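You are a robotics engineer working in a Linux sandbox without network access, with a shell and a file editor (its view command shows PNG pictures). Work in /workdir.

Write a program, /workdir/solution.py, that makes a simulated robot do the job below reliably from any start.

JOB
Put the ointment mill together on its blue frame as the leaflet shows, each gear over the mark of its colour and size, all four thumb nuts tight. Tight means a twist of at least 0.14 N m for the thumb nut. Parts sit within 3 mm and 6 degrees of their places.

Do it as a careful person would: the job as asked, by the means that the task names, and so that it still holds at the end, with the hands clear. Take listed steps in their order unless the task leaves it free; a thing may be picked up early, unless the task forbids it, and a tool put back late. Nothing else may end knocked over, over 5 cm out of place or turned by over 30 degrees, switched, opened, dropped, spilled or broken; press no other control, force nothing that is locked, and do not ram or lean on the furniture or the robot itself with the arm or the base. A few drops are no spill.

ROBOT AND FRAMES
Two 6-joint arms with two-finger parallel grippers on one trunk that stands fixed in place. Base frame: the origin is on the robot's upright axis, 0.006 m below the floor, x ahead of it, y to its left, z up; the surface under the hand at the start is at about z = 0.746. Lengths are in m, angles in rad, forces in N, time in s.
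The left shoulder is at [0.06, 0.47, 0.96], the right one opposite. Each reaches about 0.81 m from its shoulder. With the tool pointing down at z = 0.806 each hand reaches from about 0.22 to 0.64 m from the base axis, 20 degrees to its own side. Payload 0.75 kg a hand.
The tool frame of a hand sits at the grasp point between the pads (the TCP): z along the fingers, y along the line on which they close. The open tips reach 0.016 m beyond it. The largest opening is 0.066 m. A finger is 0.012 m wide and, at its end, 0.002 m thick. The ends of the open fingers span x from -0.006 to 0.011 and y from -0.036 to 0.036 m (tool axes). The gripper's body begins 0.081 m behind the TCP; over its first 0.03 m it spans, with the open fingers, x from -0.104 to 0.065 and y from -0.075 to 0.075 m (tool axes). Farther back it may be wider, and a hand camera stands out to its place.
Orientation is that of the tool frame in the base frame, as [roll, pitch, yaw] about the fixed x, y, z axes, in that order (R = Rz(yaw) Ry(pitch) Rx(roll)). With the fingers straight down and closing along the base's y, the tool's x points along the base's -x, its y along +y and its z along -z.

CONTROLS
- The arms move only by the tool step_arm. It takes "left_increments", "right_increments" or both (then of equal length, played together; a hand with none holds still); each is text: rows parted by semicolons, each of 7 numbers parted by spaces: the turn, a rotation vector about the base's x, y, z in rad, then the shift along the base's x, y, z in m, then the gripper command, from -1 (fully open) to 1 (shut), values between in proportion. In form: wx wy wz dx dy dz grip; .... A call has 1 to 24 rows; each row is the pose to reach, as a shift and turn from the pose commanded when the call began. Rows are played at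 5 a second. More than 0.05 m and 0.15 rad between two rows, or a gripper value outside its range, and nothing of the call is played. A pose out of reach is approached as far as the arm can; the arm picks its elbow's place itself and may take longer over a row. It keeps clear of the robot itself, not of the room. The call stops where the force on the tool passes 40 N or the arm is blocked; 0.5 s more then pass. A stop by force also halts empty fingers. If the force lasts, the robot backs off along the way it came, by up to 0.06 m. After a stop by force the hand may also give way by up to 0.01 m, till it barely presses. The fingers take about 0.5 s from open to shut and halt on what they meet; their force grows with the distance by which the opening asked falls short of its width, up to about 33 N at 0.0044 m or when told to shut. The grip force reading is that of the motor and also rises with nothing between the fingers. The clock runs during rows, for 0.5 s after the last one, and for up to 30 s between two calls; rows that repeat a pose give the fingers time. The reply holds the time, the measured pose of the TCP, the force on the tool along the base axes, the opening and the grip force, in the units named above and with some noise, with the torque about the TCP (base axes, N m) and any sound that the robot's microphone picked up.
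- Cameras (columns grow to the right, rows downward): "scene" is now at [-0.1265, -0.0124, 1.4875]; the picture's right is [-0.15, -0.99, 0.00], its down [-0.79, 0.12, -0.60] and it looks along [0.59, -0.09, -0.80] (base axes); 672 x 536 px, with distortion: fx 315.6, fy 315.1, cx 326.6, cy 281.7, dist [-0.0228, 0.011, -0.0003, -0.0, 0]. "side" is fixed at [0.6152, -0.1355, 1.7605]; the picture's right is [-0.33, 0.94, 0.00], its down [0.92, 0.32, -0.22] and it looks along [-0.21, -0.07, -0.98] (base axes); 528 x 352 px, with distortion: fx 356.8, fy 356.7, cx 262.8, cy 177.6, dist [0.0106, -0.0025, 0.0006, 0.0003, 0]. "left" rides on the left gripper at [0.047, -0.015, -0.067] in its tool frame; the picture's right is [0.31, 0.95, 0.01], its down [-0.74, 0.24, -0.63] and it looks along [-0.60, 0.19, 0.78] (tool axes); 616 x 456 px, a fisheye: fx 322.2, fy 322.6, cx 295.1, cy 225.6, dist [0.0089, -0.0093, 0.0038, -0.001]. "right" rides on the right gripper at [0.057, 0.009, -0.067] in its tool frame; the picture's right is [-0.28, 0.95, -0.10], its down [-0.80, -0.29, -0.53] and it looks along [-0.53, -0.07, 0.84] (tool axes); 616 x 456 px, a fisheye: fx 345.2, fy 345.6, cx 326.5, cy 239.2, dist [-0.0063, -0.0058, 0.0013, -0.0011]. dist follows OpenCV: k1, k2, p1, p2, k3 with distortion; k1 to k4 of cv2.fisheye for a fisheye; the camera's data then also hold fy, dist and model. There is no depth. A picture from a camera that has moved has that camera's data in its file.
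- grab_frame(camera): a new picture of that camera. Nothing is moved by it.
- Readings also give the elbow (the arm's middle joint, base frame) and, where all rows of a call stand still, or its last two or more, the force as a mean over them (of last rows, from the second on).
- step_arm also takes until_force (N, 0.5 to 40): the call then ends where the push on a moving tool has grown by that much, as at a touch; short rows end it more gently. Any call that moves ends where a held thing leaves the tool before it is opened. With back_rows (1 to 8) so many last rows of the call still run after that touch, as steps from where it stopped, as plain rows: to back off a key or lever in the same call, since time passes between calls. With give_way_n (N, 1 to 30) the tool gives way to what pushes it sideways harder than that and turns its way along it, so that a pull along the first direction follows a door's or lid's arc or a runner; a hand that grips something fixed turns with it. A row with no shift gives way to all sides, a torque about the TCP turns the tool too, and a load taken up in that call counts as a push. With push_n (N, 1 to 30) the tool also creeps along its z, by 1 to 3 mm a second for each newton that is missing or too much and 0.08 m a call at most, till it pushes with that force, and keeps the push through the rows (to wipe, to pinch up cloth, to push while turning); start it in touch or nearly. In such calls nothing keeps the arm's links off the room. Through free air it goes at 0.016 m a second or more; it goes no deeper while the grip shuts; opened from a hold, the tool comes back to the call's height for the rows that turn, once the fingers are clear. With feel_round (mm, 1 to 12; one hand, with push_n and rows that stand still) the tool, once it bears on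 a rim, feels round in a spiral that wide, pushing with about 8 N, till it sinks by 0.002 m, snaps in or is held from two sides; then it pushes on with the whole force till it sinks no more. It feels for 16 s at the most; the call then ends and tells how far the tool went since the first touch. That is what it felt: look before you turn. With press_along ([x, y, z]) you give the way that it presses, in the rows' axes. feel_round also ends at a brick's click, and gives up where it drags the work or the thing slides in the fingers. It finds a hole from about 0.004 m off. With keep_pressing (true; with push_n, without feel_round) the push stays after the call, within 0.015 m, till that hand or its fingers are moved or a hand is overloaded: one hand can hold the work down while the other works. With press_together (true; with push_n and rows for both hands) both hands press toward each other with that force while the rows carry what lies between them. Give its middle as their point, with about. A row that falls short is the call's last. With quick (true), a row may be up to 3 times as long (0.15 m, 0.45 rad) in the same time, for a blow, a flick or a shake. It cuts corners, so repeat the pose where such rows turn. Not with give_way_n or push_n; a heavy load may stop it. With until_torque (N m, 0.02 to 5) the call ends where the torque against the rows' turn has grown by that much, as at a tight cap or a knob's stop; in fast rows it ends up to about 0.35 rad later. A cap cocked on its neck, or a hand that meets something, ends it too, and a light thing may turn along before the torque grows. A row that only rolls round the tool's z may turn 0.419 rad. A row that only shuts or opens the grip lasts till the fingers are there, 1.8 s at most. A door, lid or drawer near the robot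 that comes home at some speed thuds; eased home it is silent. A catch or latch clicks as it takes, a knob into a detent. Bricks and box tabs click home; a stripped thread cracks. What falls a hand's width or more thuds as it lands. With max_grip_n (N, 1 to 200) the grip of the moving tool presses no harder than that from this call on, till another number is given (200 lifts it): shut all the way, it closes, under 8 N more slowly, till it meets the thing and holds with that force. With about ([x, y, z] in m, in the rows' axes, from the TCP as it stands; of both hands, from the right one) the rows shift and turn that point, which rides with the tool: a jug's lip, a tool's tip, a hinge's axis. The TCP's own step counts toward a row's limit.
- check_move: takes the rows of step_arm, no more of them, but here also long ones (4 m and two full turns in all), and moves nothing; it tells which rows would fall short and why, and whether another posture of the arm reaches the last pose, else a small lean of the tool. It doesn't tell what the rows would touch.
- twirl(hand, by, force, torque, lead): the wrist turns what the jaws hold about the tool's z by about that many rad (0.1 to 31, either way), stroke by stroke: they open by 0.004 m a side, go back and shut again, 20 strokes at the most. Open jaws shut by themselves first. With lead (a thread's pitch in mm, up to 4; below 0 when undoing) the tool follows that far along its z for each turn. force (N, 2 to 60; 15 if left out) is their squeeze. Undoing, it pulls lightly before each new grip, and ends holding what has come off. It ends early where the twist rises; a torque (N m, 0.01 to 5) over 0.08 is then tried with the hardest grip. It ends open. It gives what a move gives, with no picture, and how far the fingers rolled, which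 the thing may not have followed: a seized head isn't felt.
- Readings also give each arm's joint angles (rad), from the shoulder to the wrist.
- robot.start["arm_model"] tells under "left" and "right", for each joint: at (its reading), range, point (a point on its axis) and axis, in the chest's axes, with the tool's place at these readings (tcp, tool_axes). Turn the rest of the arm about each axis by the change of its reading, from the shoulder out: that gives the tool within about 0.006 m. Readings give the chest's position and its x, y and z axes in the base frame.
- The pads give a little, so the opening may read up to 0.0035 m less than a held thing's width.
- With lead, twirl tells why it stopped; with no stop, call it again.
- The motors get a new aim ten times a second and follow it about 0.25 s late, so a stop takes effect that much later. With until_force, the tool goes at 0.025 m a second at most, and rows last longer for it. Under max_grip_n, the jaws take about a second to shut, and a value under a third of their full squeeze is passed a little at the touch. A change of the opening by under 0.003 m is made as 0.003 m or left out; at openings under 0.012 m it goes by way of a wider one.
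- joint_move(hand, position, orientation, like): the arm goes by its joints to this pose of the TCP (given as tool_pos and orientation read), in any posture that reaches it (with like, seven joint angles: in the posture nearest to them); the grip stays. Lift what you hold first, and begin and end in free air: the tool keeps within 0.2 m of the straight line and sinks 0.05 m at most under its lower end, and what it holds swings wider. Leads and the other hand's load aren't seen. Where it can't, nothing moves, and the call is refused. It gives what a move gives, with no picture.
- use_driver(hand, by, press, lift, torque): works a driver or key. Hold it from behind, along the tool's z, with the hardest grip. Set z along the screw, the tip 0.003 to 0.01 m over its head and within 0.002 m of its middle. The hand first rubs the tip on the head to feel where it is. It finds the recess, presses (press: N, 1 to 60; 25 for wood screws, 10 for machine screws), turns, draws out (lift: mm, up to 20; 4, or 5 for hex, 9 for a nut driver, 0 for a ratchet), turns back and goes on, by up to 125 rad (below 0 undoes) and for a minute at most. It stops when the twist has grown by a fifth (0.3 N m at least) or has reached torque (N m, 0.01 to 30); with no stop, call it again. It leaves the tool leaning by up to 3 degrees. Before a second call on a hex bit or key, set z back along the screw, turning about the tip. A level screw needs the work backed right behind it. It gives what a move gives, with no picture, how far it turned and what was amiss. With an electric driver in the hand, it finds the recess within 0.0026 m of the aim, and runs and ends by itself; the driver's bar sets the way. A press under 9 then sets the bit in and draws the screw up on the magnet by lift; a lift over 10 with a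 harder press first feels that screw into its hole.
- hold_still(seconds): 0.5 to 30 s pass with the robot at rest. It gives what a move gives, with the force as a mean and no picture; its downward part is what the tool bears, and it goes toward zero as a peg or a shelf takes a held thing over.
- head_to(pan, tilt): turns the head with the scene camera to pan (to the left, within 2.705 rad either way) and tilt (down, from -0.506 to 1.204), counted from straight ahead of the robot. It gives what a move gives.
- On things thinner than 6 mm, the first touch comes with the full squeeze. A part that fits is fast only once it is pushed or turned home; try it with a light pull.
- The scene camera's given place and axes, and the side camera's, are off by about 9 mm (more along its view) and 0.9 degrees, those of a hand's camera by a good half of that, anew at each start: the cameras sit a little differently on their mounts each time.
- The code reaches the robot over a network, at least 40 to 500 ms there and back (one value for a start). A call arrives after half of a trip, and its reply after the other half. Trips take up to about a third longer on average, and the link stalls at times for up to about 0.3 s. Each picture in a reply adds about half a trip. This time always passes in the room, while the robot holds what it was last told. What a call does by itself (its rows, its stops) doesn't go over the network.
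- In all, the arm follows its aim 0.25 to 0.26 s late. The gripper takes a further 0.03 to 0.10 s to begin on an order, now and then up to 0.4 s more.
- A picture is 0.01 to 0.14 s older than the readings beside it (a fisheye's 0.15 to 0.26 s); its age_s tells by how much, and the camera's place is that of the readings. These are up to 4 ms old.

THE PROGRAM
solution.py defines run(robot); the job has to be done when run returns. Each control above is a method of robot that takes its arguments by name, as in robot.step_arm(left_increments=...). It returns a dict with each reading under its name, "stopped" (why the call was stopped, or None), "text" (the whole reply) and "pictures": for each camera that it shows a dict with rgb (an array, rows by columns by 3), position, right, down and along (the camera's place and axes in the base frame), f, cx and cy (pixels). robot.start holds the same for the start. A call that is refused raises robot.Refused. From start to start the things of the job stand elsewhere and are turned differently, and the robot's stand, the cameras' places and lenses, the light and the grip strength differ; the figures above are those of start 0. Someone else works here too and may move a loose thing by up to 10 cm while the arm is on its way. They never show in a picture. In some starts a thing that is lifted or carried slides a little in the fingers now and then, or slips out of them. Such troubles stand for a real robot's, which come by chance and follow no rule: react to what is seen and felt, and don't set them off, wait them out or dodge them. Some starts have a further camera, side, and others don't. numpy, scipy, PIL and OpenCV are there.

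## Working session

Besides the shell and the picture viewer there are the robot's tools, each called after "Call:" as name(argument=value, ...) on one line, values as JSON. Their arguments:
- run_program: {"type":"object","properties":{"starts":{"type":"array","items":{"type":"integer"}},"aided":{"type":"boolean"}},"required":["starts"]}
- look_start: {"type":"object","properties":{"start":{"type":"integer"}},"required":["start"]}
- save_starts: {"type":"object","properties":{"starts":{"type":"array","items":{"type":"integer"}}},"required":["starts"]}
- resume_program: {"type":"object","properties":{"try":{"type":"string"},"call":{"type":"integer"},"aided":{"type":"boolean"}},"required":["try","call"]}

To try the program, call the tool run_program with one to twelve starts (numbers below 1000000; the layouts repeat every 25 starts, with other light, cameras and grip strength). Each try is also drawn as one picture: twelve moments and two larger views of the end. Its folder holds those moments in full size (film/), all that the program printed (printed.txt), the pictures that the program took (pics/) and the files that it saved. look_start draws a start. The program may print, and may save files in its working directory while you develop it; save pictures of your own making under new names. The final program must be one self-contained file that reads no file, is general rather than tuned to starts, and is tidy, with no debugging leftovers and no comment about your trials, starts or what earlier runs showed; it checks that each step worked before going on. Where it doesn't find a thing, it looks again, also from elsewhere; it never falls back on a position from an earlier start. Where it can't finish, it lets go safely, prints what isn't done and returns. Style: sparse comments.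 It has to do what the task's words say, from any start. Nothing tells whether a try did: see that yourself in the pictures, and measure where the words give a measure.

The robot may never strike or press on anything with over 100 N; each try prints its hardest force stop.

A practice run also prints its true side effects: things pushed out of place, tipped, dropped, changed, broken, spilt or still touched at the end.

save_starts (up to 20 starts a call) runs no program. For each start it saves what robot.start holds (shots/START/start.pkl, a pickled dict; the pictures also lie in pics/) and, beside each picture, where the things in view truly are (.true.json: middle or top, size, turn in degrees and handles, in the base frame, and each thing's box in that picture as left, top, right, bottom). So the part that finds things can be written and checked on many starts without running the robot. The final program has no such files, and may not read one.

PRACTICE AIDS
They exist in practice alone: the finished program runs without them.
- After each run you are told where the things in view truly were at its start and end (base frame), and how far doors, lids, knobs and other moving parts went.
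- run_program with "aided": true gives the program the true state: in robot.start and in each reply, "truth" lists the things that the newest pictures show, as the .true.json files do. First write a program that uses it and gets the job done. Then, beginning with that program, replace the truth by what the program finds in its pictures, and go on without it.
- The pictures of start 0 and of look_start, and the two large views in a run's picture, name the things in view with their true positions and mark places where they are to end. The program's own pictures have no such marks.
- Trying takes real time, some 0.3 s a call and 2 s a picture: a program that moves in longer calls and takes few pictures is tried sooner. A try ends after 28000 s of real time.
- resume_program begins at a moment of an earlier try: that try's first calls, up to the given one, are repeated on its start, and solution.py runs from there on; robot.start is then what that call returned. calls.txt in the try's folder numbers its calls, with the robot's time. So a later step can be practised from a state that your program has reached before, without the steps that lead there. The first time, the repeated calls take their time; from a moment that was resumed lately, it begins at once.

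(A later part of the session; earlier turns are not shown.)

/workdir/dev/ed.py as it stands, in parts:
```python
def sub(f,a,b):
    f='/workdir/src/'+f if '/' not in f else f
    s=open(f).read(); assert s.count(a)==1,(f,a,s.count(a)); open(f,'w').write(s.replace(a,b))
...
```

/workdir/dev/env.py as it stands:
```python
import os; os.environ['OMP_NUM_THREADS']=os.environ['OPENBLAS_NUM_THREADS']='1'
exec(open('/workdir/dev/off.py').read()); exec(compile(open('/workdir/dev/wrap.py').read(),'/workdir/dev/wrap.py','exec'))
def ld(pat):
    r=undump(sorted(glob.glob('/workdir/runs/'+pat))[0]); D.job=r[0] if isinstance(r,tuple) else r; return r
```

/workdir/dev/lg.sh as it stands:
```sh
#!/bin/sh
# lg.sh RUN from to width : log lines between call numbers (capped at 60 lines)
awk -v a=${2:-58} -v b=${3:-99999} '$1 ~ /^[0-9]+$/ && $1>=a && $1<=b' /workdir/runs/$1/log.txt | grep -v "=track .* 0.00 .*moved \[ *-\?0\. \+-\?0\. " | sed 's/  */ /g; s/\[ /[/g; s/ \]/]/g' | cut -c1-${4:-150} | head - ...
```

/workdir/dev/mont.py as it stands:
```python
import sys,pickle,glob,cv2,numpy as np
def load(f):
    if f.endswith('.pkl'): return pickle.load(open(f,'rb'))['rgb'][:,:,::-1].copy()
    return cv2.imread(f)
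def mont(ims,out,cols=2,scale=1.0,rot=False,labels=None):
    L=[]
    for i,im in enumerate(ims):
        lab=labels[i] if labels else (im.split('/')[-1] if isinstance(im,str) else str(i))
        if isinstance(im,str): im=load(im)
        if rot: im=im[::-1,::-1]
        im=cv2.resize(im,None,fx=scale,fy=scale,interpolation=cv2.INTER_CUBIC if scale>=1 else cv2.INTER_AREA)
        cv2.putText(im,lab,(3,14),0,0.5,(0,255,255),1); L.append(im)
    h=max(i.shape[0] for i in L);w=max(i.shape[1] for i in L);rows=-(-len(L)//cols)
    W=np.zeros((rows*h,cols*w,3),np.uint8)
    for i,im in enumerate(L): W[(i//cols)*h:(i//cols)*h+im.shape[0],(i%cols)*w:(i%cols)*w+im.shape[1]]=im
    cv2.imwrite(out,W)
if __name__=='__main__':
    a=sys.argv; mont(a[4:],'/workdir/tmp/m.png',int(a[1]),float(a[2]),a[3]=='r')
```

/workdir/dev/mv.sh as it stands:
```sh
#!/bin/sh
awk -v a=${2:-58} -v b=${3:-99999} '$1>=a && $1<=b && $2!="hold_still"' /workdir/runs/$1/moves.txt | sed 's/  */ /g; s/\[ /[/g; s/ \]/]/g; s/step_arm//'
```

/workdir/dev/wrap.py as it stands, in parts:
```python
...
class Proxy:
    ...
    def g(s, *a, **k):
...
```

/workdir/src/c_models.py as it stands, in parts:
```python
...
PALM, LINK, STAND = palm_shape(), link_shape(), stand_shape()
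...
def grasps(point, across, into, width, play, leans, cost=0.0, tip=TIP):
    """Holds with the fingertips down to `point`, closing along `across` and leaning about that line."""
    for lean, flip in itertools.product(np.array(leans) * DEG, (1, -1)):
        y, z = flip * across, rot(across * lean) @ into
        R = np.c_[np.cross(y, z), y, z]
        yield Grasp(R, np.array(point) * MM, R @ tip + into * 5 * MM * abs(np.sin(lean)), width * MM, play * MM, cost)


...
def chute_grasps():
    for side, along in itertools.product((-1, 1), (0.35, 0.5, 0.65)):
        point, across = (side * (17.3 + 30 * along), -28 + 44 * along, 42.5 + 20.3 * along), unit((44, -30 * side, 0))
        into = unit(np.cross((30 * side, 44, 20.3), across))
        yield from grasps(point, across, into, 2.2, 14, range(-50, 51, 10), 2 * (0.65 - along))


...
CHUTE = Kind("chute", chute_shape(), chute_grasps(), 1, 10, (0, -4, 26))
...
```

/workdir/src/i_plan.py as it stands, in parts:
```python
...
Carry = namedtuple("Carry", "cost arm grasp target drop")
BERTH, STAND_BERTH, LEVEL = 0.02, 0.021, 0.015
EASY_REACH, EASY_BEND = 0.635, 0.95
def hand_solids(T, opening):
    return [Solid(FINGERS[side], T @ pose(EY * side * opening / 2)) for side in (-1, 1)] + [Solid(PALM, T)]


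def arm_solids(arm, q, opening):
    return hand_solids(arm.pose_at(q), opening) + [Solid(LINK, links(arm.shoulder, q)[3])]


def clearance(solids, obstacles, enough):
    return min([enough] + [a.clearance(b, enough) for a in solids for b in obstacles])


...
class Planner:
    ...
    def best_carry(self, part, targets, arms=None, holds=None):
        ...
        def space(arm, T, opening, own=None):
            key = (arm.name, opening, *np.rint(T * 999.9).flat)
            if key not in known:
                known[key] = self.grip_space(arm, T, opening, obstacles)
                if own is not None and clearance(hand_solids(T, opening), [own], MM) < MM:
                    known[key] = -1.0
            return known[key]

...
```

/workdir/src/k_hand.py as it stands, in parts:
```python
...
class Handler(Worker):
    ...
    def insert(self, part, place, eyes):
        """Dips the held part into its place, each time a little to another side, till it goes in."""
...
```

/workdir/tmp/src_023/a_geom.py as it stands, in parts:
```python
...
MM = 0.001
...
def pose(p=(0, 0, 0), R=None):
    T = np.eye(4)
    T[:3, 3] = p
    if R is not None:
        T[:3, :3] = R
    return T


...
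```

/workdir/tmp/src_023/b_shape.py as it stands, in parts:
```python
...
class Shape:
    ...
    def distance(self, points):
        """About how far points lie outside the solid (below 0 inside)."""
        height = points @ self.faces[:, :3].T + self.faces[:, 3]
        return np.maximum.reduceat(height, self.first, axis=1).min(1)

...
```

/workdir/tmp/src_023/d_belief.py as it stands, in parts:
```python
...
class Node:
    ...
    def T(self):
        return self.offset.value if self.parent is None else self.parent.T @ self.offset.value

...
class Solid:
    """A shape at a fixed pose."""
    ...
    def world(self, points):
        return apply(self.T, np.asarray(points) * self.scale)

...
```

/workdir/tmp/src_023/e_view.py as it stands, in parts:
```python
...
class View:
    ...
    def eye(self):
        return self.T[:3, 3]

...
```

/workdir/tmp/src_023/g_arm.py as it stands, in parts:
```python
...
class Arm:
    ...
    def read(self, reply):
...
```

```bash
cd /workdir; dev/lg.sh 024_start20 420 495 200 60; dev/mv.sh 024_start20 431 440;  dev/mv.sh 024_start20 462 475; cat > tmp/t2.py <<'E'
exec(open('/workdir/dev/env.py').read())
for n in ('0440','0456','0475','0490'):
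    try: job=ld('024_start20/st/%s_best*'%n)[0]
    except Exception as e: print(n,e); continue
    a=job.arms[0]; S=arm_solids(a,a.q,a.opening); st=Solid(STAND,np.eye(4))
    print(n,[round(s.clearance(st,.06)*1e3) for s in S],a.hand.T[:3,3]*1e3,a.hand.T[:3,:3].T.round(2).ravel()*100,a.q*100)
    for s in S[:3]:
        W=s.world(s.shape.wire); d=STAND.distance(W); print('   ',W[d.argmin()]*1e3,s.shape.wire[d.argmin()]*1e3)
E
python3 tmp/t2.py
```

```text
 420 739 TROUBLE sight the pot is not where it was
 420 739 recover the pot is not where it was
 420 739 let_go left
 420 739 let_go right
 420 739 regain pot
 420 739 search_table .
 421 742 =travel left [301.8 164.8 927.4]@-45 [-6.5 2.6 -5.1 1.6 1.4 -0.3]
 424 748 =travel left [147.4 223.6 944.1]@-112 [-0.1 0.6 -0.9 1. 0.2 0.2]
 428 756 =travel left [322.8 294. 960.1]@-8 [-5.2 1.5 0.4 0.5 0.6 -0.2]
 430 758 =track pot 0.77 ['0.80/210', 'p1.00'] moved [0. -0.8 0.6 -0.1 -0. 0.] vs truth [0. -3.9 0.6] yaw 0/-85 tilt 0/0
 430 758 =find pot vs truth [0. -3.9 0.6] yaw 0/-85 tilt 0/0
 430 758 install pot (0,-87.4000,12,0)
 430 758 misfit pot 82.23 [-44.5 217.2 -11.4 0. 0. 9.1]
 430 758 =best_carry pot <left c0.2 lean0 drop0>
 430 758 pick pot <left c0.2 lean0 drop0>
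 430 758 reach_for pot <left c0.2 lean0 drop0>
 431 762 =travel left [211.6 178.5 821.3]@0 [0.8 1.3 7.6 0.4 0.2 0.1]
 433 763 =track pot 0.87 ['0.91/117', 'p1.00'] moved [0.2 0.8 0.3 -0. 0. 0.] vs truth [0.2 -3. 0.6] yaw 0/-85 tilt 0/0
 434 765 =settle True 1 [0.7 -1.8 -0.7 1.1 0.4 0.] b [-1 -10 0 -3 -10 2] q3 1.98
 436 766 =track pot 0.83 ['0.87/120', 'p1.00'] moved [0.2 0.2 0.2 -0. 0. -0.] vs truth [0.3 -2.8 0.6] yaw 0/-85 tilt 0/0
 437 768 =settle True 1 [-0.4 -0.8 0.3 0.3 0.1 -0.1] b [-1 -12 3 -3 -14 2] q3 2.00
 438 769 =settle False 1 [-0.6 -0.3 9.8 0.5 0.2 -0.1] b [0 1 3 -3 -24 2] q3 2.00
 440 772 TROUBLE settle the left hand can't get to its place
 440 772 recover the left hand can't get to its place
 440 772 let_go left
 440 772 let_go right
 440 772 install pot (0,-87.4000,12,0)
 440 772 misfit pot 82.66 [-44.3 218.5 -11.3 0. 0. 9.1]
 440 772 =best_carry pot <left c0.2 lean0 drop0>
 440 772 pick pot <left c0.2 lean0 drop0>
 440 772 reach_for pot <left c0.2 lean0 drop0>
 443 777 =travel left [211.9 179.6 821.4]@166 [-1. 1.1 -1.1 0.6 0.2 -0.3]
 445 778 =track pot 0.86 ['0.90/117', 'p1.00'] moved [-0.1 -0.4 0.1 -0. 0. 0.] vs truth [0.2 -3.1 0.7] yaw 0/-85 tilt 0/0
 448 783 =settle True 3 [0.1 -1.2 2.2 0.5 0.4 0.2] b [0 -20 -6 0 3 -4] q3 1.99
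 450 784 =track pot 0.83 ['0.87/119', 'p1.00'] moved [0.2 0.1 0. -0. 0. 0.] vs truth [0.4 -3. 0.7] yaw 0/-85 tilt 0/0
 452 787 =settle True 2 [0.4 -0.9 1.1 0.9 0.2 0.2] b [1 -17 -6 -2 5 2] q3 1.99
 453 788 =settle False 1 [0.4 -0.3 4.8 1.1 0.4 -0.1] b [0 -11 -6 -2 1 1] q3 1.99
 456 792 TROUBLE settle the left hand can't get to its place
 456 792 recover the left hand can't get to its place
 456 792 let_go left
 456 792 let_go right
 456 792 install pot (0,-87.4000,12,0)
 456 792 misfit pot 82.61 [-44.1 218.3 -11.3 0. 0. 9.1]
 456 792 =best_carry pot <left c0.2 lean0 drop0>
 456 792 pick pot <left c0.2 lean0 drop0>
 456 792 reach_for pot <left c0.2 lean0 drop0>
 459 797 =travel left [212. 179.4 821.4]@166 [-2.5 2.4 0.3 0.4 0.3 -0.]
 461 798 =track pot 0.87 ['0.91/117', 'p1.00'] moved [-0. -0.2 0.1 -0. 0. 0.] vs truth [0.4 -3.1 0.7] yaw 0/-85 tilt 0/0
 463 802 =settle True 2 [0.2 0.2 1.3 0.6 0.3 -0.1] b [1 -16 -13 2 3 -1] q3 2.00
 465 803 =track pot 0.83 ['0.87/120', 'p1.00'] moved [0.1 0.2 0.1 -0. 0. 0.] vs truth [0.5 -2.9 0.7] yaw 0/-85 tilt 0/0
 466 805 =settle True 1 [0.9 -0.6 0.9 0.8 0.2 -0.1] b [1 -15 -12 1 2 0] q3 1.99
 467 806 =settle False 1 [0.1 -0.7 1.9 1.1 0.6 -0.1] b [1 -13 -12 2 0 -1] q3 1.99
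 471 811 =settle False 4 [2.1 -3.5 3.6 -0.3 -0.2 -0.1] b [1 -2 -5 4 2 -6] q3 2.00
 475 816 =settle False 4 [2.4 -3.6 3.7 -0.4 -0.1 -0.2] b [0 16 -5 5 20 -11] q3 2.00
 475 816 TROUBLE reach_for the left hand's fingers don't get to their place
 475 816 recover the left hand's fingers don't get to their place
 475 816 let_go left
 475 816 let_go right
 475 816 install pot (0,-87.4000,12,0)
 475 816 misfit pot 82.65 [-44. 218.5 -11.2 -0. 0. 9.1]
431  l [212. 183.6 828.2] F[0.7 -0.3 4.2] tz0.08 q6 -1.87 o65.7/0 d[576.2 14. -343.1 -111.9 -116. -139. -1000.]
434  l [212.3 181.3 797.2] F[2.8 -1.3 4.5] tz-0.09 q6 -1.87 o65.7/0 d[15.5 9.4 -2.5 0.1 -2.3 -29.7 -917.9]
437  l [211.4 182.5 791.4] F[0.5 -1.8 3.8] tz-0.07 q6 -1.87 o65.7/0 d[-20.1 -11.7 2. 0.2 3.3 -7.1 -917.9]
438  l [211.2 183. 789.9] F[-0.6 2.6 3.9] tz-0.04 q6 -1.87 o65.7/0 d[5.1 3.2 3.7 1.1 -1.3 -10.4 -917.9]
439  l [211.4 183. 789.5] F[-0.1 2.1 3.1] tz0.04 q6 -1.87 o65.7/0 d[2.8 1.3 1. 0.2 0.3 -13. -917.9]
440  l [211.2 182.8 791.1] F[0.6 -2.8 2.7] tz-0.04 q6 -1.87 o65.7/0 d[0.5 0.1 0.5 0.1 0.5 -7.4 -917.9]
462  l [212. 183. 802.5] F[-3.3 3.6 3.6] tz0.01 q6 -1.87 o65.7/0 d[-4.7 -4.3 -0.5 4.1 -4.8 -22.8 -917.9]
463  l [212.1 183.2 799.5] F[-3.2 5.3 3.6] tz0.00 q6 -1.87 o65.7/0 d[3.3 1.5 -0.6 -0.5 -0.3 -1.7 -917.9]
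466  l [212.9 182.6 792.1] F[-2.1 4.2 3.8] tz0.04 q6 -1.87 o65.7/0 d[2.9 1.5 0. 0.2 0. -7.5 -917.9]
467  l [212.1 182.5 782.2] F[-3.5 5. 2.2] tz-0.07 q6 -1.88 o65.7/0 d[5.4 5. 4.1 -0.5 -0.1 -11.5 -917.9]
468  l [213.2 181.7 772.3] F[-1.7 3.8 4.7] tz0.04 q6 -1.87 o65.7/0 d[5.7 -0.6 -1.3 0.5 0.3 -9.9 -917.9]
469  l [213.6 179.2 775.] F[4.2 -7.8 -5.8] tz-0.05 q6 -1.88 o65.7/0 d[-43.5 -20. 2.2 0.5 -2.1 7.6 -917.9]
470  l [213.7 179.7 774.9] F[-1.8 3. 0.1] tz0.04 q6 -1.88 o65.7/0 d[39.1 17. -0.6 -1.8 4.9 -9.4 -917.9]
471  l [214.2 179.8 774.9] F[-2.2 4.2 0.2] tz0.02 q6 -1.87 o65.7/0 d[7. 2.6 0.9 -0.6 1.4 -1.4 -917.9]
472  l [214.8 178.4 775.] F[0.6 -0.2 0.5] tz-0.08 q6 -1.87 o65.7/0 d[5.7 7. 2. -1.2 1.1 -1.4 -917.9]
473  l [214.1 179.7 775.] F[-1.2 3.9 0.7] tz-0.01 q6 -1.87 o65.7/0 d[10.3 3.2 -1.4 -0.8 2.1 -1.4 -917.9]
474  l [213.7 179.9 775.] F[-1.1 1.6 -0.3] tz-0.05 q6 -1.88 o65.7/0 d[6.9 5. 0. -0.8 1.4 -1.4 -917.9]
475  l [214.5 179.7 775.] F[-1.1 -0.3 1.4] tz0.00 q6 -1.88 o65.7/0 d[7. 2.8 1.2 -0.4 1.4 -1.4 -917.9]
0440 [5, 20, 37, 60] [211.3 179.  791.4] [  99.   17.    0.   17.  -99.    0.    0.   -0. -100.] [-108.5   48.5  201.    -0.3   64.   187. ]
    [176.9 239.2 839.8] [-23.5 -32.2 -48.5]
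    [194.1 137.4 854.3] [-24.    5.3 -62.9]
    [166.8 247.5 872.2] [-32. -75. -81.]
0456 [5, 20, 29, 60] [212.2 179.2 784.6] [  99.   17.   -0.   17.  -98.   -2.   -1.    2. -100.] [-108.5   51.5  199.4    0.3   64.9  186.5]
    [177.3 239.9 836.1] [-24. -34. -50.]
    [195.4 136.5 833.9] [-24.    5.3 -50. ]
    [196.4  98.6 864.1] [-29.5  75.  -81. ]
0475 [6, 18, 20, 60] [214.4 175.9 775.1] [  99.   17.    0.   17.  -99.    1.    0.   -1. -100.] [-107.9   53.9  200.2   -0.7   58.8  188.1]
    [179.3 238.1 837.5] [-24.  -34.  -62.9]
    [197.1 134.8 856.4] [-24.    5.3 -81. ]
    [170.  244.9 855.5] [-32. -75. -81.]
0490 [5, 19, 23, 60] [212.4 179.2 779.1] [  98.   17.   -1.   17.  -98.   -4.   -2.    3. -100.] [-108.2   53.8  198.1   -0.2   65.6  187. ]
    [177.9 239.1 831.8] [-24. -34. -50.]
    [196.2 135.8 827.9] [-24.    5.3 -50. ]
    [194.8  99.5 857.7] [-32.   72.5 -81. ]
```

```bash
cd /workdir; ls runs/024_start20/ runs/024_start20/film | head -50; ls runs/024_start20/ov | sed -n 1,200p | tr '\n' ' '
```

```text
runs/024_start20/:
calls.txt
ck_0137_bring_rollers.pkl
ck_0253_bring_frame.pkl
ck_0301_complete0.pkl
ck_0354_complete1.pkl
ck_0417_complete2.pkl
end.pkl
film
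film.png
log.txt
moves.txt
ov
pics
printed.txt
raw
solution.py
st

runs/024_start20/film:
00_0s.png
01_38s.png
02_64s.png
03_104s.png
04_163s.png
05_237s.png
06_304s.png
07_421s.png
08_523s.png
09_720s.png
10_846s.png
11_954s.png
0007_scene.jpg 0010_left.jpg 0013_left.jpg 0016_left.jpg 0019_left.jpg 0022_left.jpg 0025_left.jpg 0029_left.jpg 0032_left.jpg 0036_right.jpg 0039_right.jpg 0042_right.jpg 0045_right.jpg 0049_right.jpg 0052_right.jpg 0055_right.jpg 0058_right.jpg 0062_left.jpg 0065_left.jpg 0069_left.jpg 0072_left.jpg 0075_left.jpg 0079_left.jpg 0082_right.jpg 0085_right.jpg 0089_right.jpg 0092_right.jpg 0095_right.jpg 0099_right.jpg 0102_left.jpg 0105_left.jpg 0109_left.jpg 0112_left.jpg 0115_left.jpg 0119_left.jpg 0122_left.jpg 0125_left.jpg 0141_right.jpg 0144_right.jpg 0155_right.jpg 0158_right.jpg 0169_right.jpg 0172_left.jpg 0179_left.jpg 0187_left.jpg 0190_left.jpg 0203_left.jpg 0207_left.jpg 0210_left.jpg 0224_right.jpg 0230_right.jpg 0252_left.jpg 0253_right.jpg 0257_left.jpg 0260_left.jpg 0269_left.jpg 0275_left.jpg 0276_right.jpg 0282_left.jpg 0283_right.jpg 0294_left.jpg 0295_right.jpg 0300_left.jpg 0301_right.jpg 0304_left.jpg 0310_left.jpg 0319_left.jpg 0324_left.jpg 0325_right.jpg 0334_left.jpg 0335_right.jpg 0347_left.jpg 0348_right.jpg 0353_left.jpg 0354_right.jpg 0357_left.jpg 0360_left.jpg 0375_left.jpg 0378_left.jpg 0386_left.jpg 0391_left.jpg 0392_right.jpg 0395_left.jpg 0396_right.jpg 0410_left.jpg 0411_right.jpg 0416_left.jpg 0417_right.jpg 0420_left.jpg 0423_left.jpg 0426_left.jpg 0430_left.jpg 0433_left.jpg 0436_left.jpg 0445_left.jpg 0450_left.jpg 0461_left.jpg 0465_left.jpg 0480_left.jpg 0483_left.jpg 0495_left.jpg 0501_left.jpg 0512_left.jpg 0517_left.jpg 0528_left.jpg 0533_left.jpg 0543_left.jpg 0546_left.jpg 0562_left.jpg 0566_left.jpg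 
```

```bash
cd /workdir; python3 dev/mont.py 2 0.8 n runs/024_start20/film/10_846s.png runs/024_start20/ov/0007_scene.jpg runs/024_start20/ov/0426_left.jpg runs/024_start20/ov/0430_left.jpg
```

```text
(no output)
```

View /workdir/tmp/m.png

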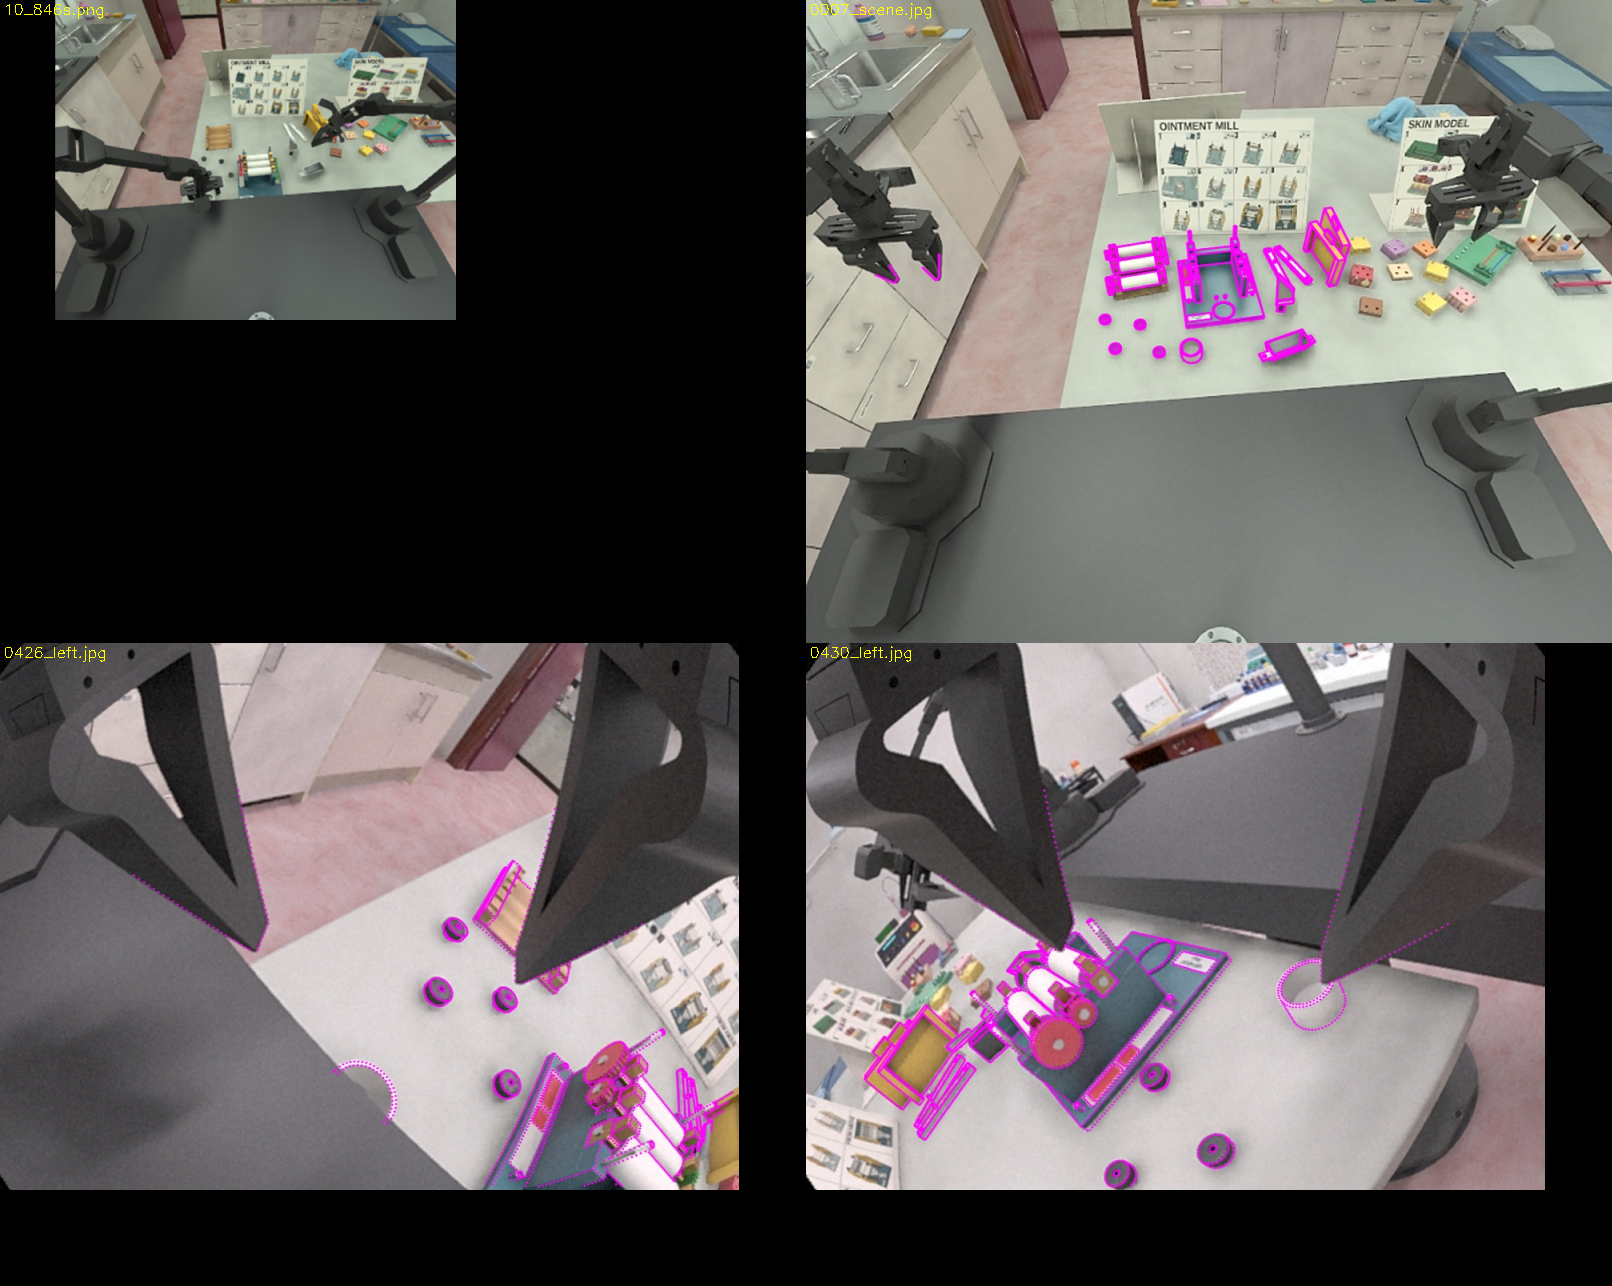

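```bash
cd /workdir; python3 - <<'E'
import sys; sys.path.insert(0,'dev')
from ed import *
sub('src/i_plan.py','0.02, 0.021, 0.015','0.02, 0.008, 0.015')
sub('src/c_models.py','42.5 + 20.3 * along','43.8 + 20.3 * along')
sub('src/c_models.py','into, 2.2, 14, range(-50, 51, 10)','into, 2.2, 11, range(-50, 51, 10)')
E
cat > tmp/t2.py <<'E'
exec(open('/workdir/dev/env.py').read())
for size in (.925,1.0):
  own=Solid(CHUTE.shape,np.eye(4),size)
  print([round(clearance(hand_solids(pose(g.point*size-g.back,g.R),g.width*size+g.play),[own],.01)*1e3,1) for g in CHUTE.grasps[:66]])
E
python3 tmp/t2.py; (python3 dev/fake.py "[0,9,16]" & python3 dev/fake.py "[3,11,23]"; wait)
```

```text
[np.float64(0.5), np.float64(0.5), np.float64(0.5), np.float64(0.5), np.float64(0.5), np.float64(0.5), np.float64(0.5), np.float64(0.5), np.float64(0.5), np.float64(0.5), np.float64(0.5), np.float64(0.5), np.float64(0.5), np.float64(0.5), np.float64(0.5), np.float64(0.5), np.float64(0.5), np.float64(0.5), np.float64(0.5), np.float64(0.5), np.float64(0.5), np.float64(0.5), np.float64(0.5), np.float64(0.5), np.float64(0.5), np.float64(0.5), np.float64(0.5), np.float64(0.5), np.float64(0.5), np.float64(0.5), np.float64(0.5), np.float64(0.5), np.float64(0.5), np.float64(0.5), np.float64(0.5), np.float64(0.5), np.float64(0.5), np.float64(0.5), np.float64(0.5), np.float64(0.5), np.float64(0.5), np.float64(0.5), np.float64(0.5), np.float64(0.5), np.float64(0.5), np.float64(0.5), np.float64(0.5), np.float64(0.5), np.float64(0.5), np.float64(0.5), np.float64(0.5), np.float64(0.5), np.float64(0.5), np.float64(0.5), np.float64(0.5), np.float64(0.5), np.float64(0.5), np.float64(0.5), np.float64(0.5), np.float64(0.5), np.float64(0.5), np.float64(0.5), np.float64(0.5), np.float64(0.5), np.float64(0.5), np.float64(0.5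)]
[np.float64(0.6), np.float64(0.6), np.float64(0.6), np.float64(0.6), np.float64(0.6), np.float64(0.6), np.float64(0.6), np.float64(0.6), np.float64(0.6), np.float64(0.6), np.float64(0.6), np.float64(0.6), np.float64(0.6), np.float64(0.6), np.float64(0.6), np.float64(0.6), np.float64(0.6), np.float64(0.6), np.float64(0.6), np.float64(0.6), np.float64(0.6), np.float64(0.6), np.float64(0.6), np.float64(0.6), np.float64(0.6), np.float64(0.6), np.float64(0.6), np.float64(0.6), np.float64(0.6), np.float64(0.6), np.float64(0.6), np.float64(0.6), np.float64(0.6), np.float64(0.6), np.float64(0.6), np.float64(0.6), np.float64(0.6), np.float64(0.6), np.float64(0.6), np.float64(0.6), np.float64(0.6), np.float64(0.6), np.float64(0.6), np.float64(0.6), np.float64(0.6), np.float64(0.6), np.float64(0.6), np.float64(0.6), np.float64(0.6), np.float64(0.6), np.float64(0.6), np.float64(0.6), np.float64(0.6), np.float64(0.6), np.float64(0.6), np.float64(0.6), np.float64(0.6), np.float64(0.6), np.float64(0.6), np.float64(0.6), np.float64(0.6), np.float64(0.6), np.float64(0.6), np.float64(0.6), np.float64(0.6), np.float64(0.6)]
0 [6, 6] [ 305. -120.  746.]@-90 ['pot'] [305.5 -89.4 746. ]@-89 [-26.   39.5] ['the chute is out of reach'] sim 907 cpu 47
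3 [6, 6] [305. -30. 735.]@-90 ['pot'] [321.1 -39.7 735. ]@-78 [-85.4  40.6] ['the chute is out of reach'] sim 881 cpu 49
11 [6, 6] [305. -30. 730.]@-90 ['pot'] [304.9 -98.5 730. ]@-90 [-49.8  41.3] ['the chute is out of reach'] sim 760 cpu 41
9 [6, 6] [ 305. -100.  740.]@-90 ['pot', 'thumb nut', 'thumb nut'] [ 305.5 -101.4  740. ]@-90 [-11.2  40.2] ['the chute is out of reach'] sim 880 cpu 60
23 [6, 6] [320.  -0. 732.]@-78 ['pot'] [320.4  -0.9 732. ]@-77 [0. 0.] ['the chute is out of reach'] sim 750 cpu 43
16 [6, 6] [305. -90. 740.]@-90 [] [305.3 -90.5 740. ]@-90 [-101.    39.2] ['the chute is out of reach'] sim 808 cpu 43
```

```bash
cd /workdir; python3 - <<'E'
import sys; sys.path.insert(0,'dev')
from ed import *
sub('src/c_models.py','43.8 + 20.3 * along','44.1 + 20.3 * along')
sub('src/i_plan.py','[own], MM) < MM:','[own], MM) < 0.6 * MM:')
E
(python3 dev/fake.py "[0,20]" & python3 dev/fake.py "[3,19]"; wait); grep -h "best_carry chute" tmp/fake{0,3,19,20}.txt; dev/mk.sh s3
```

```text
3 [6, 6] [305. -30. 735.]@-90 ['pot'] [321.1 -39.7 735. ]@-78 [-85.4  40.6] [] sim 941 cpu 37
0 [6, 6] [ 305. -120.  746.]@-90 ['pot'] [305.5 -89.4 746. ]@-89 [-26.   39.5] [] sim 957 cpu 42
19 [6, 6] [305. -90. 737.]@-90 ['pot'] [305.4 -30.4 737. ]@-90 [-40.7  40.5] [] sim 943 cpu 40
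20 [6, 6] [320. -50. 740.]@-78 ['hopper', 'pot'] [320.1 -49.6 740. ]@-78 [-31.3  40. ] [] sim 844 cpu 40
 266   435  =best_carry chute <right c0.4 lean21 drop0>
 262   438  =best_carry chute <right c0.4 lean11 drop0>
 204   353  =best_carry chute <right c0.4 lean11 drop0>
 207   347  =best_carry chute <right c0.4 lean21 drop0>
```

Call:
run_program(starts=[1,8,20,23,12,6], aided=true)

```text
start 1: the program ran to its end; ended at 428 s after 292 calls; force stops 2, the hardest at 40 N; side effects: none; picture: runs/025_start1/film.png
truly, at the start (base frame, m): mill frame middle [0.504, -0.147, 0.799], turned -98.0 degrees; drive roller middle [0.674, 0.094, 0.774], turned -102.0 degrees; feed roller middle [0.563, 0.125, 0.774], turned -102.0 degrees; outlet roller middle [0.617, 0.099, 0.776], turned -102.0 degrees; clamp bar middle [0.598, -0.314, 0.747], turned -82.0 degrees; gear guard middle [0.545, -0.446, 0.793], turned -100.0 degrees; clamp bar middle [0.613, -0.38, 0.747], turned -77.0 degrees; gear guard middle [0.592, -0.518, 0.793], turned 73.0 degrees; hopper middle [0.283, -0.289, 0.757], turned -87.0 degrees; outlet chute middle [0.438, -0.338, 0.771], turned 9.0 degrees; catch pot middle [0.357, -0.072, 0.752], turned -90.0 degrees; thumb nut middle [0.392, 0.158, 0.745], turned 166.0 degrees; thumb nut middle [0.338, 0.069, 0.745], turned -143.0 degrees; thumb nut middle [0.397, 0.096, 0.745], turned 167.0 degrees; thumb nut middle [0.421, 0.04, 0.745], turned 140.0 degrees; epidermis block middle [0.372, -0.532, 0.746], turned -111.0 degrees
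truly, at the end (base frame, m): mill frame middle [0.334, -0.055, 0.799], turned -88.0 degrees; drive roller middle [0.601, 0.131, 0.774], turned -102.0 degrees; feed roller middle [0.489, 0.165, 0.774], turned -102.0 degrees; outlet roller middle [0.543, 0.137, 0.776], turned -102.0 degrees; clamp bar middle [0.598, -0.314, 0.747], turned -82.0 degrees; gear guard middle [0.545, -0.446, 0.793], turned -100.0 degrees; clamp bar middle [0.613, -0.38, 0.747], turned -77.0 degrees; gear guard middle [0.592, -0.518, 0.793], turned 73.0 degrees; hopper middle [0.283, -0.289, 0.757], turned -87.0 degrees; outlet chute middle [0.438, -0.338, 0.771], turned 9.0 degrees; catch pot middle [0.366, -0.277, 0.752], turned -110.0 degrees; thumb nut middle [0.392, 0.158, 0.745], turned 166.0 degrees; thumb nut middle [0.285, 0.121, 0.745], turned -163.0 degrees; thumb nut middle [0.397, 0.096, 0.745], turned 167.0 degrees; thumb nut middle [0.345, 0.142, 0.745], turned 140.0 degrees; epidermis block middle [0.372, -0.532, 0.746], turned -111.0 degrees
{arm.name} arm doesn't get through")
<run_path>.Trouble: the left arm doesn't get through

calls 292 wall 647 cpu 93 MB 481

start 8: the program ran to its end; ended at 524 s after 318 calls; force stops 0; side effects: om nut10 was dropped, not set down; picture: runs/025_start8/film.png
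truly, at the start (base frame, m): mill frame middle [0.483, -0.031, 0.811], turned -98.0 degrees; drive roller middle [0.649, 0.214, 0.784], turned -92.0 degrees; feed roller middle [0.525, 0.225, 0.783], turned -92.0 degrees; outlet roller middle [0.587, 0.208, 0.786], turned -92.0 degrees; clamp bar middle [0.602, -0.177, 0.754], turned -86.0 degrees; gear guard middle [0.608, -0.284, 0.804], turned -76.0 degrees; clamp bar middle [0.59, -0.224, 0.754], turned -85.0 degrees; gear guard middle [0.693, -0.355, 0.804], turned 82.0 degrees; hopper middle [0.428, -0.301, 0.765], turned -123.0 degrees; outlet chute middle [0.451, -0.199, 0.78], turned 4.0 degrees; catch pot middle [0.427, 0.135, 0.76], turned -55.0 degrees; thumb nut middle [0.355, 0.286, 0.752], turned -156.0 degrees; thumb nut middle [0.358, 0.174, 0.752], turned 169.0 degrees; thumb nut middle [0.321, 0.119, 0.752], turned 175.0 degrees; thumb nut middle [0.415, 0.239, 0.752], turned -151.0 degrees; epidermis block middle [0.403, -0.434, 0.752], turned -59.0 degrees
truly, at the end (base frame, m): mill frame middle [0.328, -0.031, 0.811], turned -86.0 degrees; drive roller middle [0.649, 0.214, 0.784], turned -92.0 degrees; feed roller middle [0.525, 0.225, 0.783], turned -92.0 degrees; outlet roller middle [0.586, 0.196, 0.79], turned -92.0 degrees; clamp bar middle [0.602, -0.177, 0.754], turned -86.0 degrees; gear guard middle [0.614, -0.294, 0.767], turned -95.0 degrees; clamp bar middle [0.589, -0.218, 0.754], turned -89.0 degrees; gear guard middle [0.69, -0.413, 0.775], turned 78.0 degrees; hopper middle [0.394, -0.284, 0.758], turned -140.0 degrees; outlet chute middle [0.503, -0.302, 0.763], turned 89.0 degrees; catch pot middle [0.468, 0.193, 0.76], turned -52.0 degrees; thumb nut middle [0.371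, 0.217, 0.752], turned 34.0 degrees; thumb nut middle [0.358, 0.174, 0.752], turned 169.0 degrees; thumb nut middle [0.354, 0.096, 0.752], turned 180.0 degrees; thumb nut middle [0.415, 0.239, 0.752], turned -151.0 degrees; epidermis block middle [0.403, -0.434, 0.752], turned -59.0 degrees
calls 318 wall 700 cpu 97 MB 529

start 20: the program ran to its end; ended at 731 s after 413 calls; force stops 1, the hardest at 40 N; side effects: none; picture: runs/025_start20/film.png
truly, at the start (base frame, m): mill frame middle [0.524, -0.063, 0.804], turned -86.0 degrees; drive roller middle [0.661, 0.157, 0.778], turned -82.0 degrees; feed roller middle [0.543, 0.147, 0.778], turned -82.0 degrees; outlet roller middle [0.603, 0.141, 0.78], turned -82.0 degrees; clamp bar middle [0.585, -0.23, 0.75], turned -79.0 degrees; gear guard middle [0.584, -0.351, 0.798], turned -77.0 degrees; clamp bar middle [0.586, -0.281, 0.75], turned -67.0 degrees; gear guard middle [0.639, -0.392, 0.798], turned 92.0 degrees; hopper middle [0.316, -0.203, 0.76], turned -73.0 degrees; outlet chute middle [0.455, -0.222, 0.775], turned -13.0 degrees; catch pot middle [0.33, 0.017, 0.756], turned -85.0 degrees; thumb nut middle [0.357, 0.194, 0.748], turned -178.0 degrees; thumb nut middle [0.444, 0.227, 0.748], turned -163.0 degrees; thumb nut middle [0.337, 0.091, 0.748], turned -168.0 degrees; thumb nut middle [0.421, 0.139, 0.748], turned 172.0 degrees; epidermis block middle [0.424, -0.442, 0.749], turned -111.0 degrees
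truly, at the end (base frame, m): mill frame middle [0.327, -0.054, 0.804], turned -87.0 degrees; drive roller middle [0.63, 0.177, 0.778], turned -86.0 degrees; feed roller middle [0.51, 0.179, 0.778], turned -86.0 degrees; outlet roller middle [0.572, 0.167, 0.78], turned -86.0 degrees; clamp bar middle [0.585, -0.23, 0.75], turned -79.0 degrees; gear guard middle [0.584, -0.351, 0.798], turned -77.0 degrees; clamp bar middle [0.586, -0.281, 0.75], turned -67.0 degrees; gear guard middle [0.639, -0.392, 0.798], turned 92.0 degrees; hopper middle [0.322, -0.293, 0.76], turned -73.0 degrees; outlet chute middle [0.455, -0.222, 0.775], turned -13.0 degrees; catch pot middle [0.3, 0.145, 0.756], turned -85.0 degrees; thumb nut middle [0.357, 0.194, 0.748], turned -178.0 degrees; thumb nut middle [0.444, 0.227, 0.748], turned -163.0 degrees; thumb nut middle [0.337, 0.091, 0.748], turned -168.0 degrees; thumb nut middle [0.421, 0.139, 0.748], turned 172.0 degrees; epidermis block middle [0.424, -0.442, 0.749], turned -111.0 degrees
{arm.name} arm doesn't get through")
<run_path>.Trouble: the left arm doesn't get through

calls 413 wall 959 cpu 106 MB 494

start 23: the program ran to its end; ended at 668 s after 373 calls; force stops 0; side effects: om hopper was dropped, not set down; picture: runs/025_start23/film.png
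truly, at the start (base frame, m): mill frame middle [0.528, 0.018, 0.796], turned -97.0 degrees; drive roller middle [0.655, 0.234, 0.77], turned -96.0 degrees; feed roller middle [0.54, 0.252, 0.77], turned -95.0 degrees; outlet roller middle [0.597, 0.233, 0.772], turned -95.0 degrees; clamp bar middle [0.581, -0.139, 0.742], turned -99.0 degrees; gear guard middle [0.621, -0.243, 0.789], turned -105.0 degrees; clamp bar middle [0.59, -0.189, 0.742], turned -103.0 degrees; gear guard middle [0.571, -0.32, 0.789], turned 76.0 degrees; hopper middle [0.307, -0.224, 0.752], turned -96.0 degrees; outlet chute middle [0.416, -0.13, 0.767], turned -11.0 degrees; catch pot middle [0.375, 0.066, 0.748], turned -97.0 degrees; thumb nut middle [0.459, 0.193, 0.74], turned 173.0 degrees; thumb nut middle [0.375, 0.198, 0.74], turned 151.0 degrees; thumb nut middle [0.331, 0.156, 0.74], turned 166.0 degrees; thumb nut middle [0.486, 0.261, 0.74], turned -135.0 degrees; epidermis block middle [0.42, -0.367, 0.741], turned -84.0 degrees
truly, at the end (base frame, m): mill frame middle [0.322, 0.002, 0.796], turned -78.0 degrees; drive roller middle [0.655, 0.234, 0.77], turned -96.0 degrees; feed roller middle [0.539, 0.252, 0.77], turned -96.0 degrees; outlet roller middle [0.586, 0.233, 0.769], turned -110.0 degrees; clamp bar middle [0.58, -0.134, 0.742], turned -107.0 degrees; gear guard middle [0.624, -0.184, 0.752], turned -66.0 degrees; clamp bar middle [0.59, -0.189, 0.742], turned -103.0 degrees; gear guard middle [0.68, -0.273, 0.759], turned 103.0 degrees; hopper middle [0.316, -0.259, 0.752], turned -101.0 degrees; outlet chute middle [0.456, -0.179, 0.767], turned -8.0 degrees; catch pot middle [0.218, 0.21, 0.748], turned -137.0 degrees; thumb nut middle [0.459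, 0.193, 0.74], turned 173.0 degrees; thumb nut middle [0.465, 0.257, 0.74], turned -81.0 degrees; thumb nut middle [0.327, 0.185, 0.74], turned 97.0 degrees; thumb nut middle [0.494, 0.265, 0.74], turned -153.0 degrees; fat block middle [0.413, -0.474, 0.748], turned -89.0 degrees
calls 373 wall 800 cpu 101 MB 510

start 12: the program ran to its end; ended at 653 s after 354 calls; force stops 1, the hardest at 41 N; side effects: om guard0 was dropped, not set down; picture: runs/025_start12/film.png
truly, at the start (base frame, m): mill frame middle [0.469, -0.146, 0.813], turned -100.0 degrees; drive roller middle [0.628, 0.102, 0.787], turned -81.0 degrees; feed roller middle [0.51, 0.091, 0.786], turned -81.0 degrees; outlet roller middle [0.571, 0.086, 0.789], turned -81.0 degrees; clamp bar middle [0.545, -0.298, 0.759], turned -91.0 degrees; gear guard middle [0.493, -0.4, 0.807], turned -82.0 degrees; clamp bar middle [0.537, -0.338, 0.759], turned -88.0 degrees; gear guard middle [0.546, -0.458, 0.807], turned 87.0 degrees; hopper middle [0.321, -0.421, 0.769], turned -87.0 degrees; outlet chute middle [0.361, -0.31, 0.784], turned -18.0 degrees; catch pot middle [0.344, 0.006, 0.764], turned -87.0 degrees; thumb nut middle [0.291, 0.121, 0.756], turned -140.0 degrees; thumb nut middle [0.392, 0.166, 0.756], turned -168.0 degrees; thumb nut middle [0.362, 0.098, 0.756], turned -175.0 degrees; thumb nut middle [0.422, 0.045, 0.756], turned 157.0 degrees; roller cradle middle [0.57, 0.093, 0.762], turned -81.0 degrees
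truly, at the end (base frame, m): mill frame middle [0.3, -0.092, 0.813], turned -89.0 degrees; drive roller middle [0.601, 0.12, 0.79], turned -87.0 degrees; feed roller middle [0.483, 0.125, 0.786], turned -85.0 degrees; outlet roller middle [0.545, 0.112, 0.789], turned -86.0 degrees; clamp bar middle [0.545, -0.298, 0.759], turned -91.0 degrees; gear guard middle [0.522, -0.396, 0.807], turned -77.0 degrees; clamp bar middle [0.537, -0.338, 0.759], turned -88.0 degrees; gear guard middle [0.546, -0.458, 0.807], turned 87.0 degrees; hopper middle [0.289, -0.444, 0.763], turned -91.0 degrees; outlet chute middle [0.278, -0.253, 0.767], turned -118.0 degrees; catch pot middle [0.271, 0.091, 0.764], turned 175.0 degrees; thumb nut middle [0.292, 0.121, 0.756], turned -140.0 degrees; thumb nut middle [0.392, 0.166, 0.756], turned -168.0 degrees; thumb nut middle [0.362, 0.098, 0.756], turned -175.0 degrees; thumb nut middle [0.422, 0.045, 0.756], turned 157.0 degrees; epidermis block middle [0.38, -0.535, 0.757], turned -113.0 degrees
calls 354 wall 832 cpu 99 MB 512

start 6: the program ran to its end; ended at 627 s after 427 calls; force stops 3, the hardest at 40 N; side effects: om hopper was dropped, not set down; picture: runs/025_start6/film.png
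truly, at the start (base frame, m): mill frame middle [0.56, -0.125, 0.802], turned -90.0 degrees; drive roller middle [0.662, 0.08, 0.777], turned -91.0 degrees; feed roller middle [0.547, 0.09, 0.777], turned -91.0 degrees; outlet roller middle [0.604, 0.075, 0.779], turned -91.0 degrees; clamp bar middle [0.612, -0.276, 0.75], turned -76.0 degrees; gear guard middle [0.577, -0.392, 0.796], turned -72.0 degrees; clamp bar middle [0.598, -0.326, 0.75], turned -80.0 degrees; gear guard middle [0.595, -0.449, 0.796], turned 101.0 degrees; hopper middle [0.405, -0.365, 0.759], turned -123.0 degrees; outlet chute middle [0.375, -0.233, 0.774], turned 2.0 degrees; catch pot middle [0.388, -0.031, 0.755], turned -93.0 degrees; thumb nut middle [0.521, 0.202, 0.747], turned 152.0 degrees; thumb nut middle [0.35, 0.125, 0.747], turned 175.0 degrees; thumb nut middle [0.405, 0.064, 0.747], turned 171.0 degrees; thumb nut middle [0.468, 0.12, 0.747], turned 174.0 degrees; roller cradle middle [0.604, 0.082, 0.753], turned -91.0 degrees
truly, at the end (base frame, m): mill frame middle [0.31, -0.083, 0.802], turned -88.0 degrees; drive roller middle [0.592, 0.103, 0.777], turned -89.0 degrees; feed roller middle [0.476, 0.111, 0.777], turned -90.0 degrees; outlet roller middle [0.535, 0.096, 0.779], turned -89.0 degrees; clamp bar middle [0.612, -0.276, 0.75], turned -77.0 degrees; gear guard middle [0.562, -0.338, 0.758], turned -126.0 degrees; clamp bar middle [0.598, -0.326, 0.75], turned -80.0 degrees; gear guard middle [0.595, -0.449, 0.796], turned 101.0 degrees; hopper middle [0.391, -0.341, 0.753], turned -120.0 degrees; outlet chute middle [0.238, -0.3, 0.758], turned -74.0 degrees; catch pot middle [0.28, 0.086, 0.763], turned -61.0 degrees; thumb nut middle [0.521,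 0.202, 0.747], turned 152.0 degrees; thumb nut middle [0.401, 0.143, 0.747], turned 172.0 degrees; thumb nut middle [0.405, 0.064, 0.747], turned 171.0 degrees; thumb nut middle [0.366, 0.189, 0.747], turned 154.0 degrees; epidermis block middle [0.498, -0.522, 0.749], turned -121.0 degrees
calls 427 wall 815 cpu 104 MB 507
```

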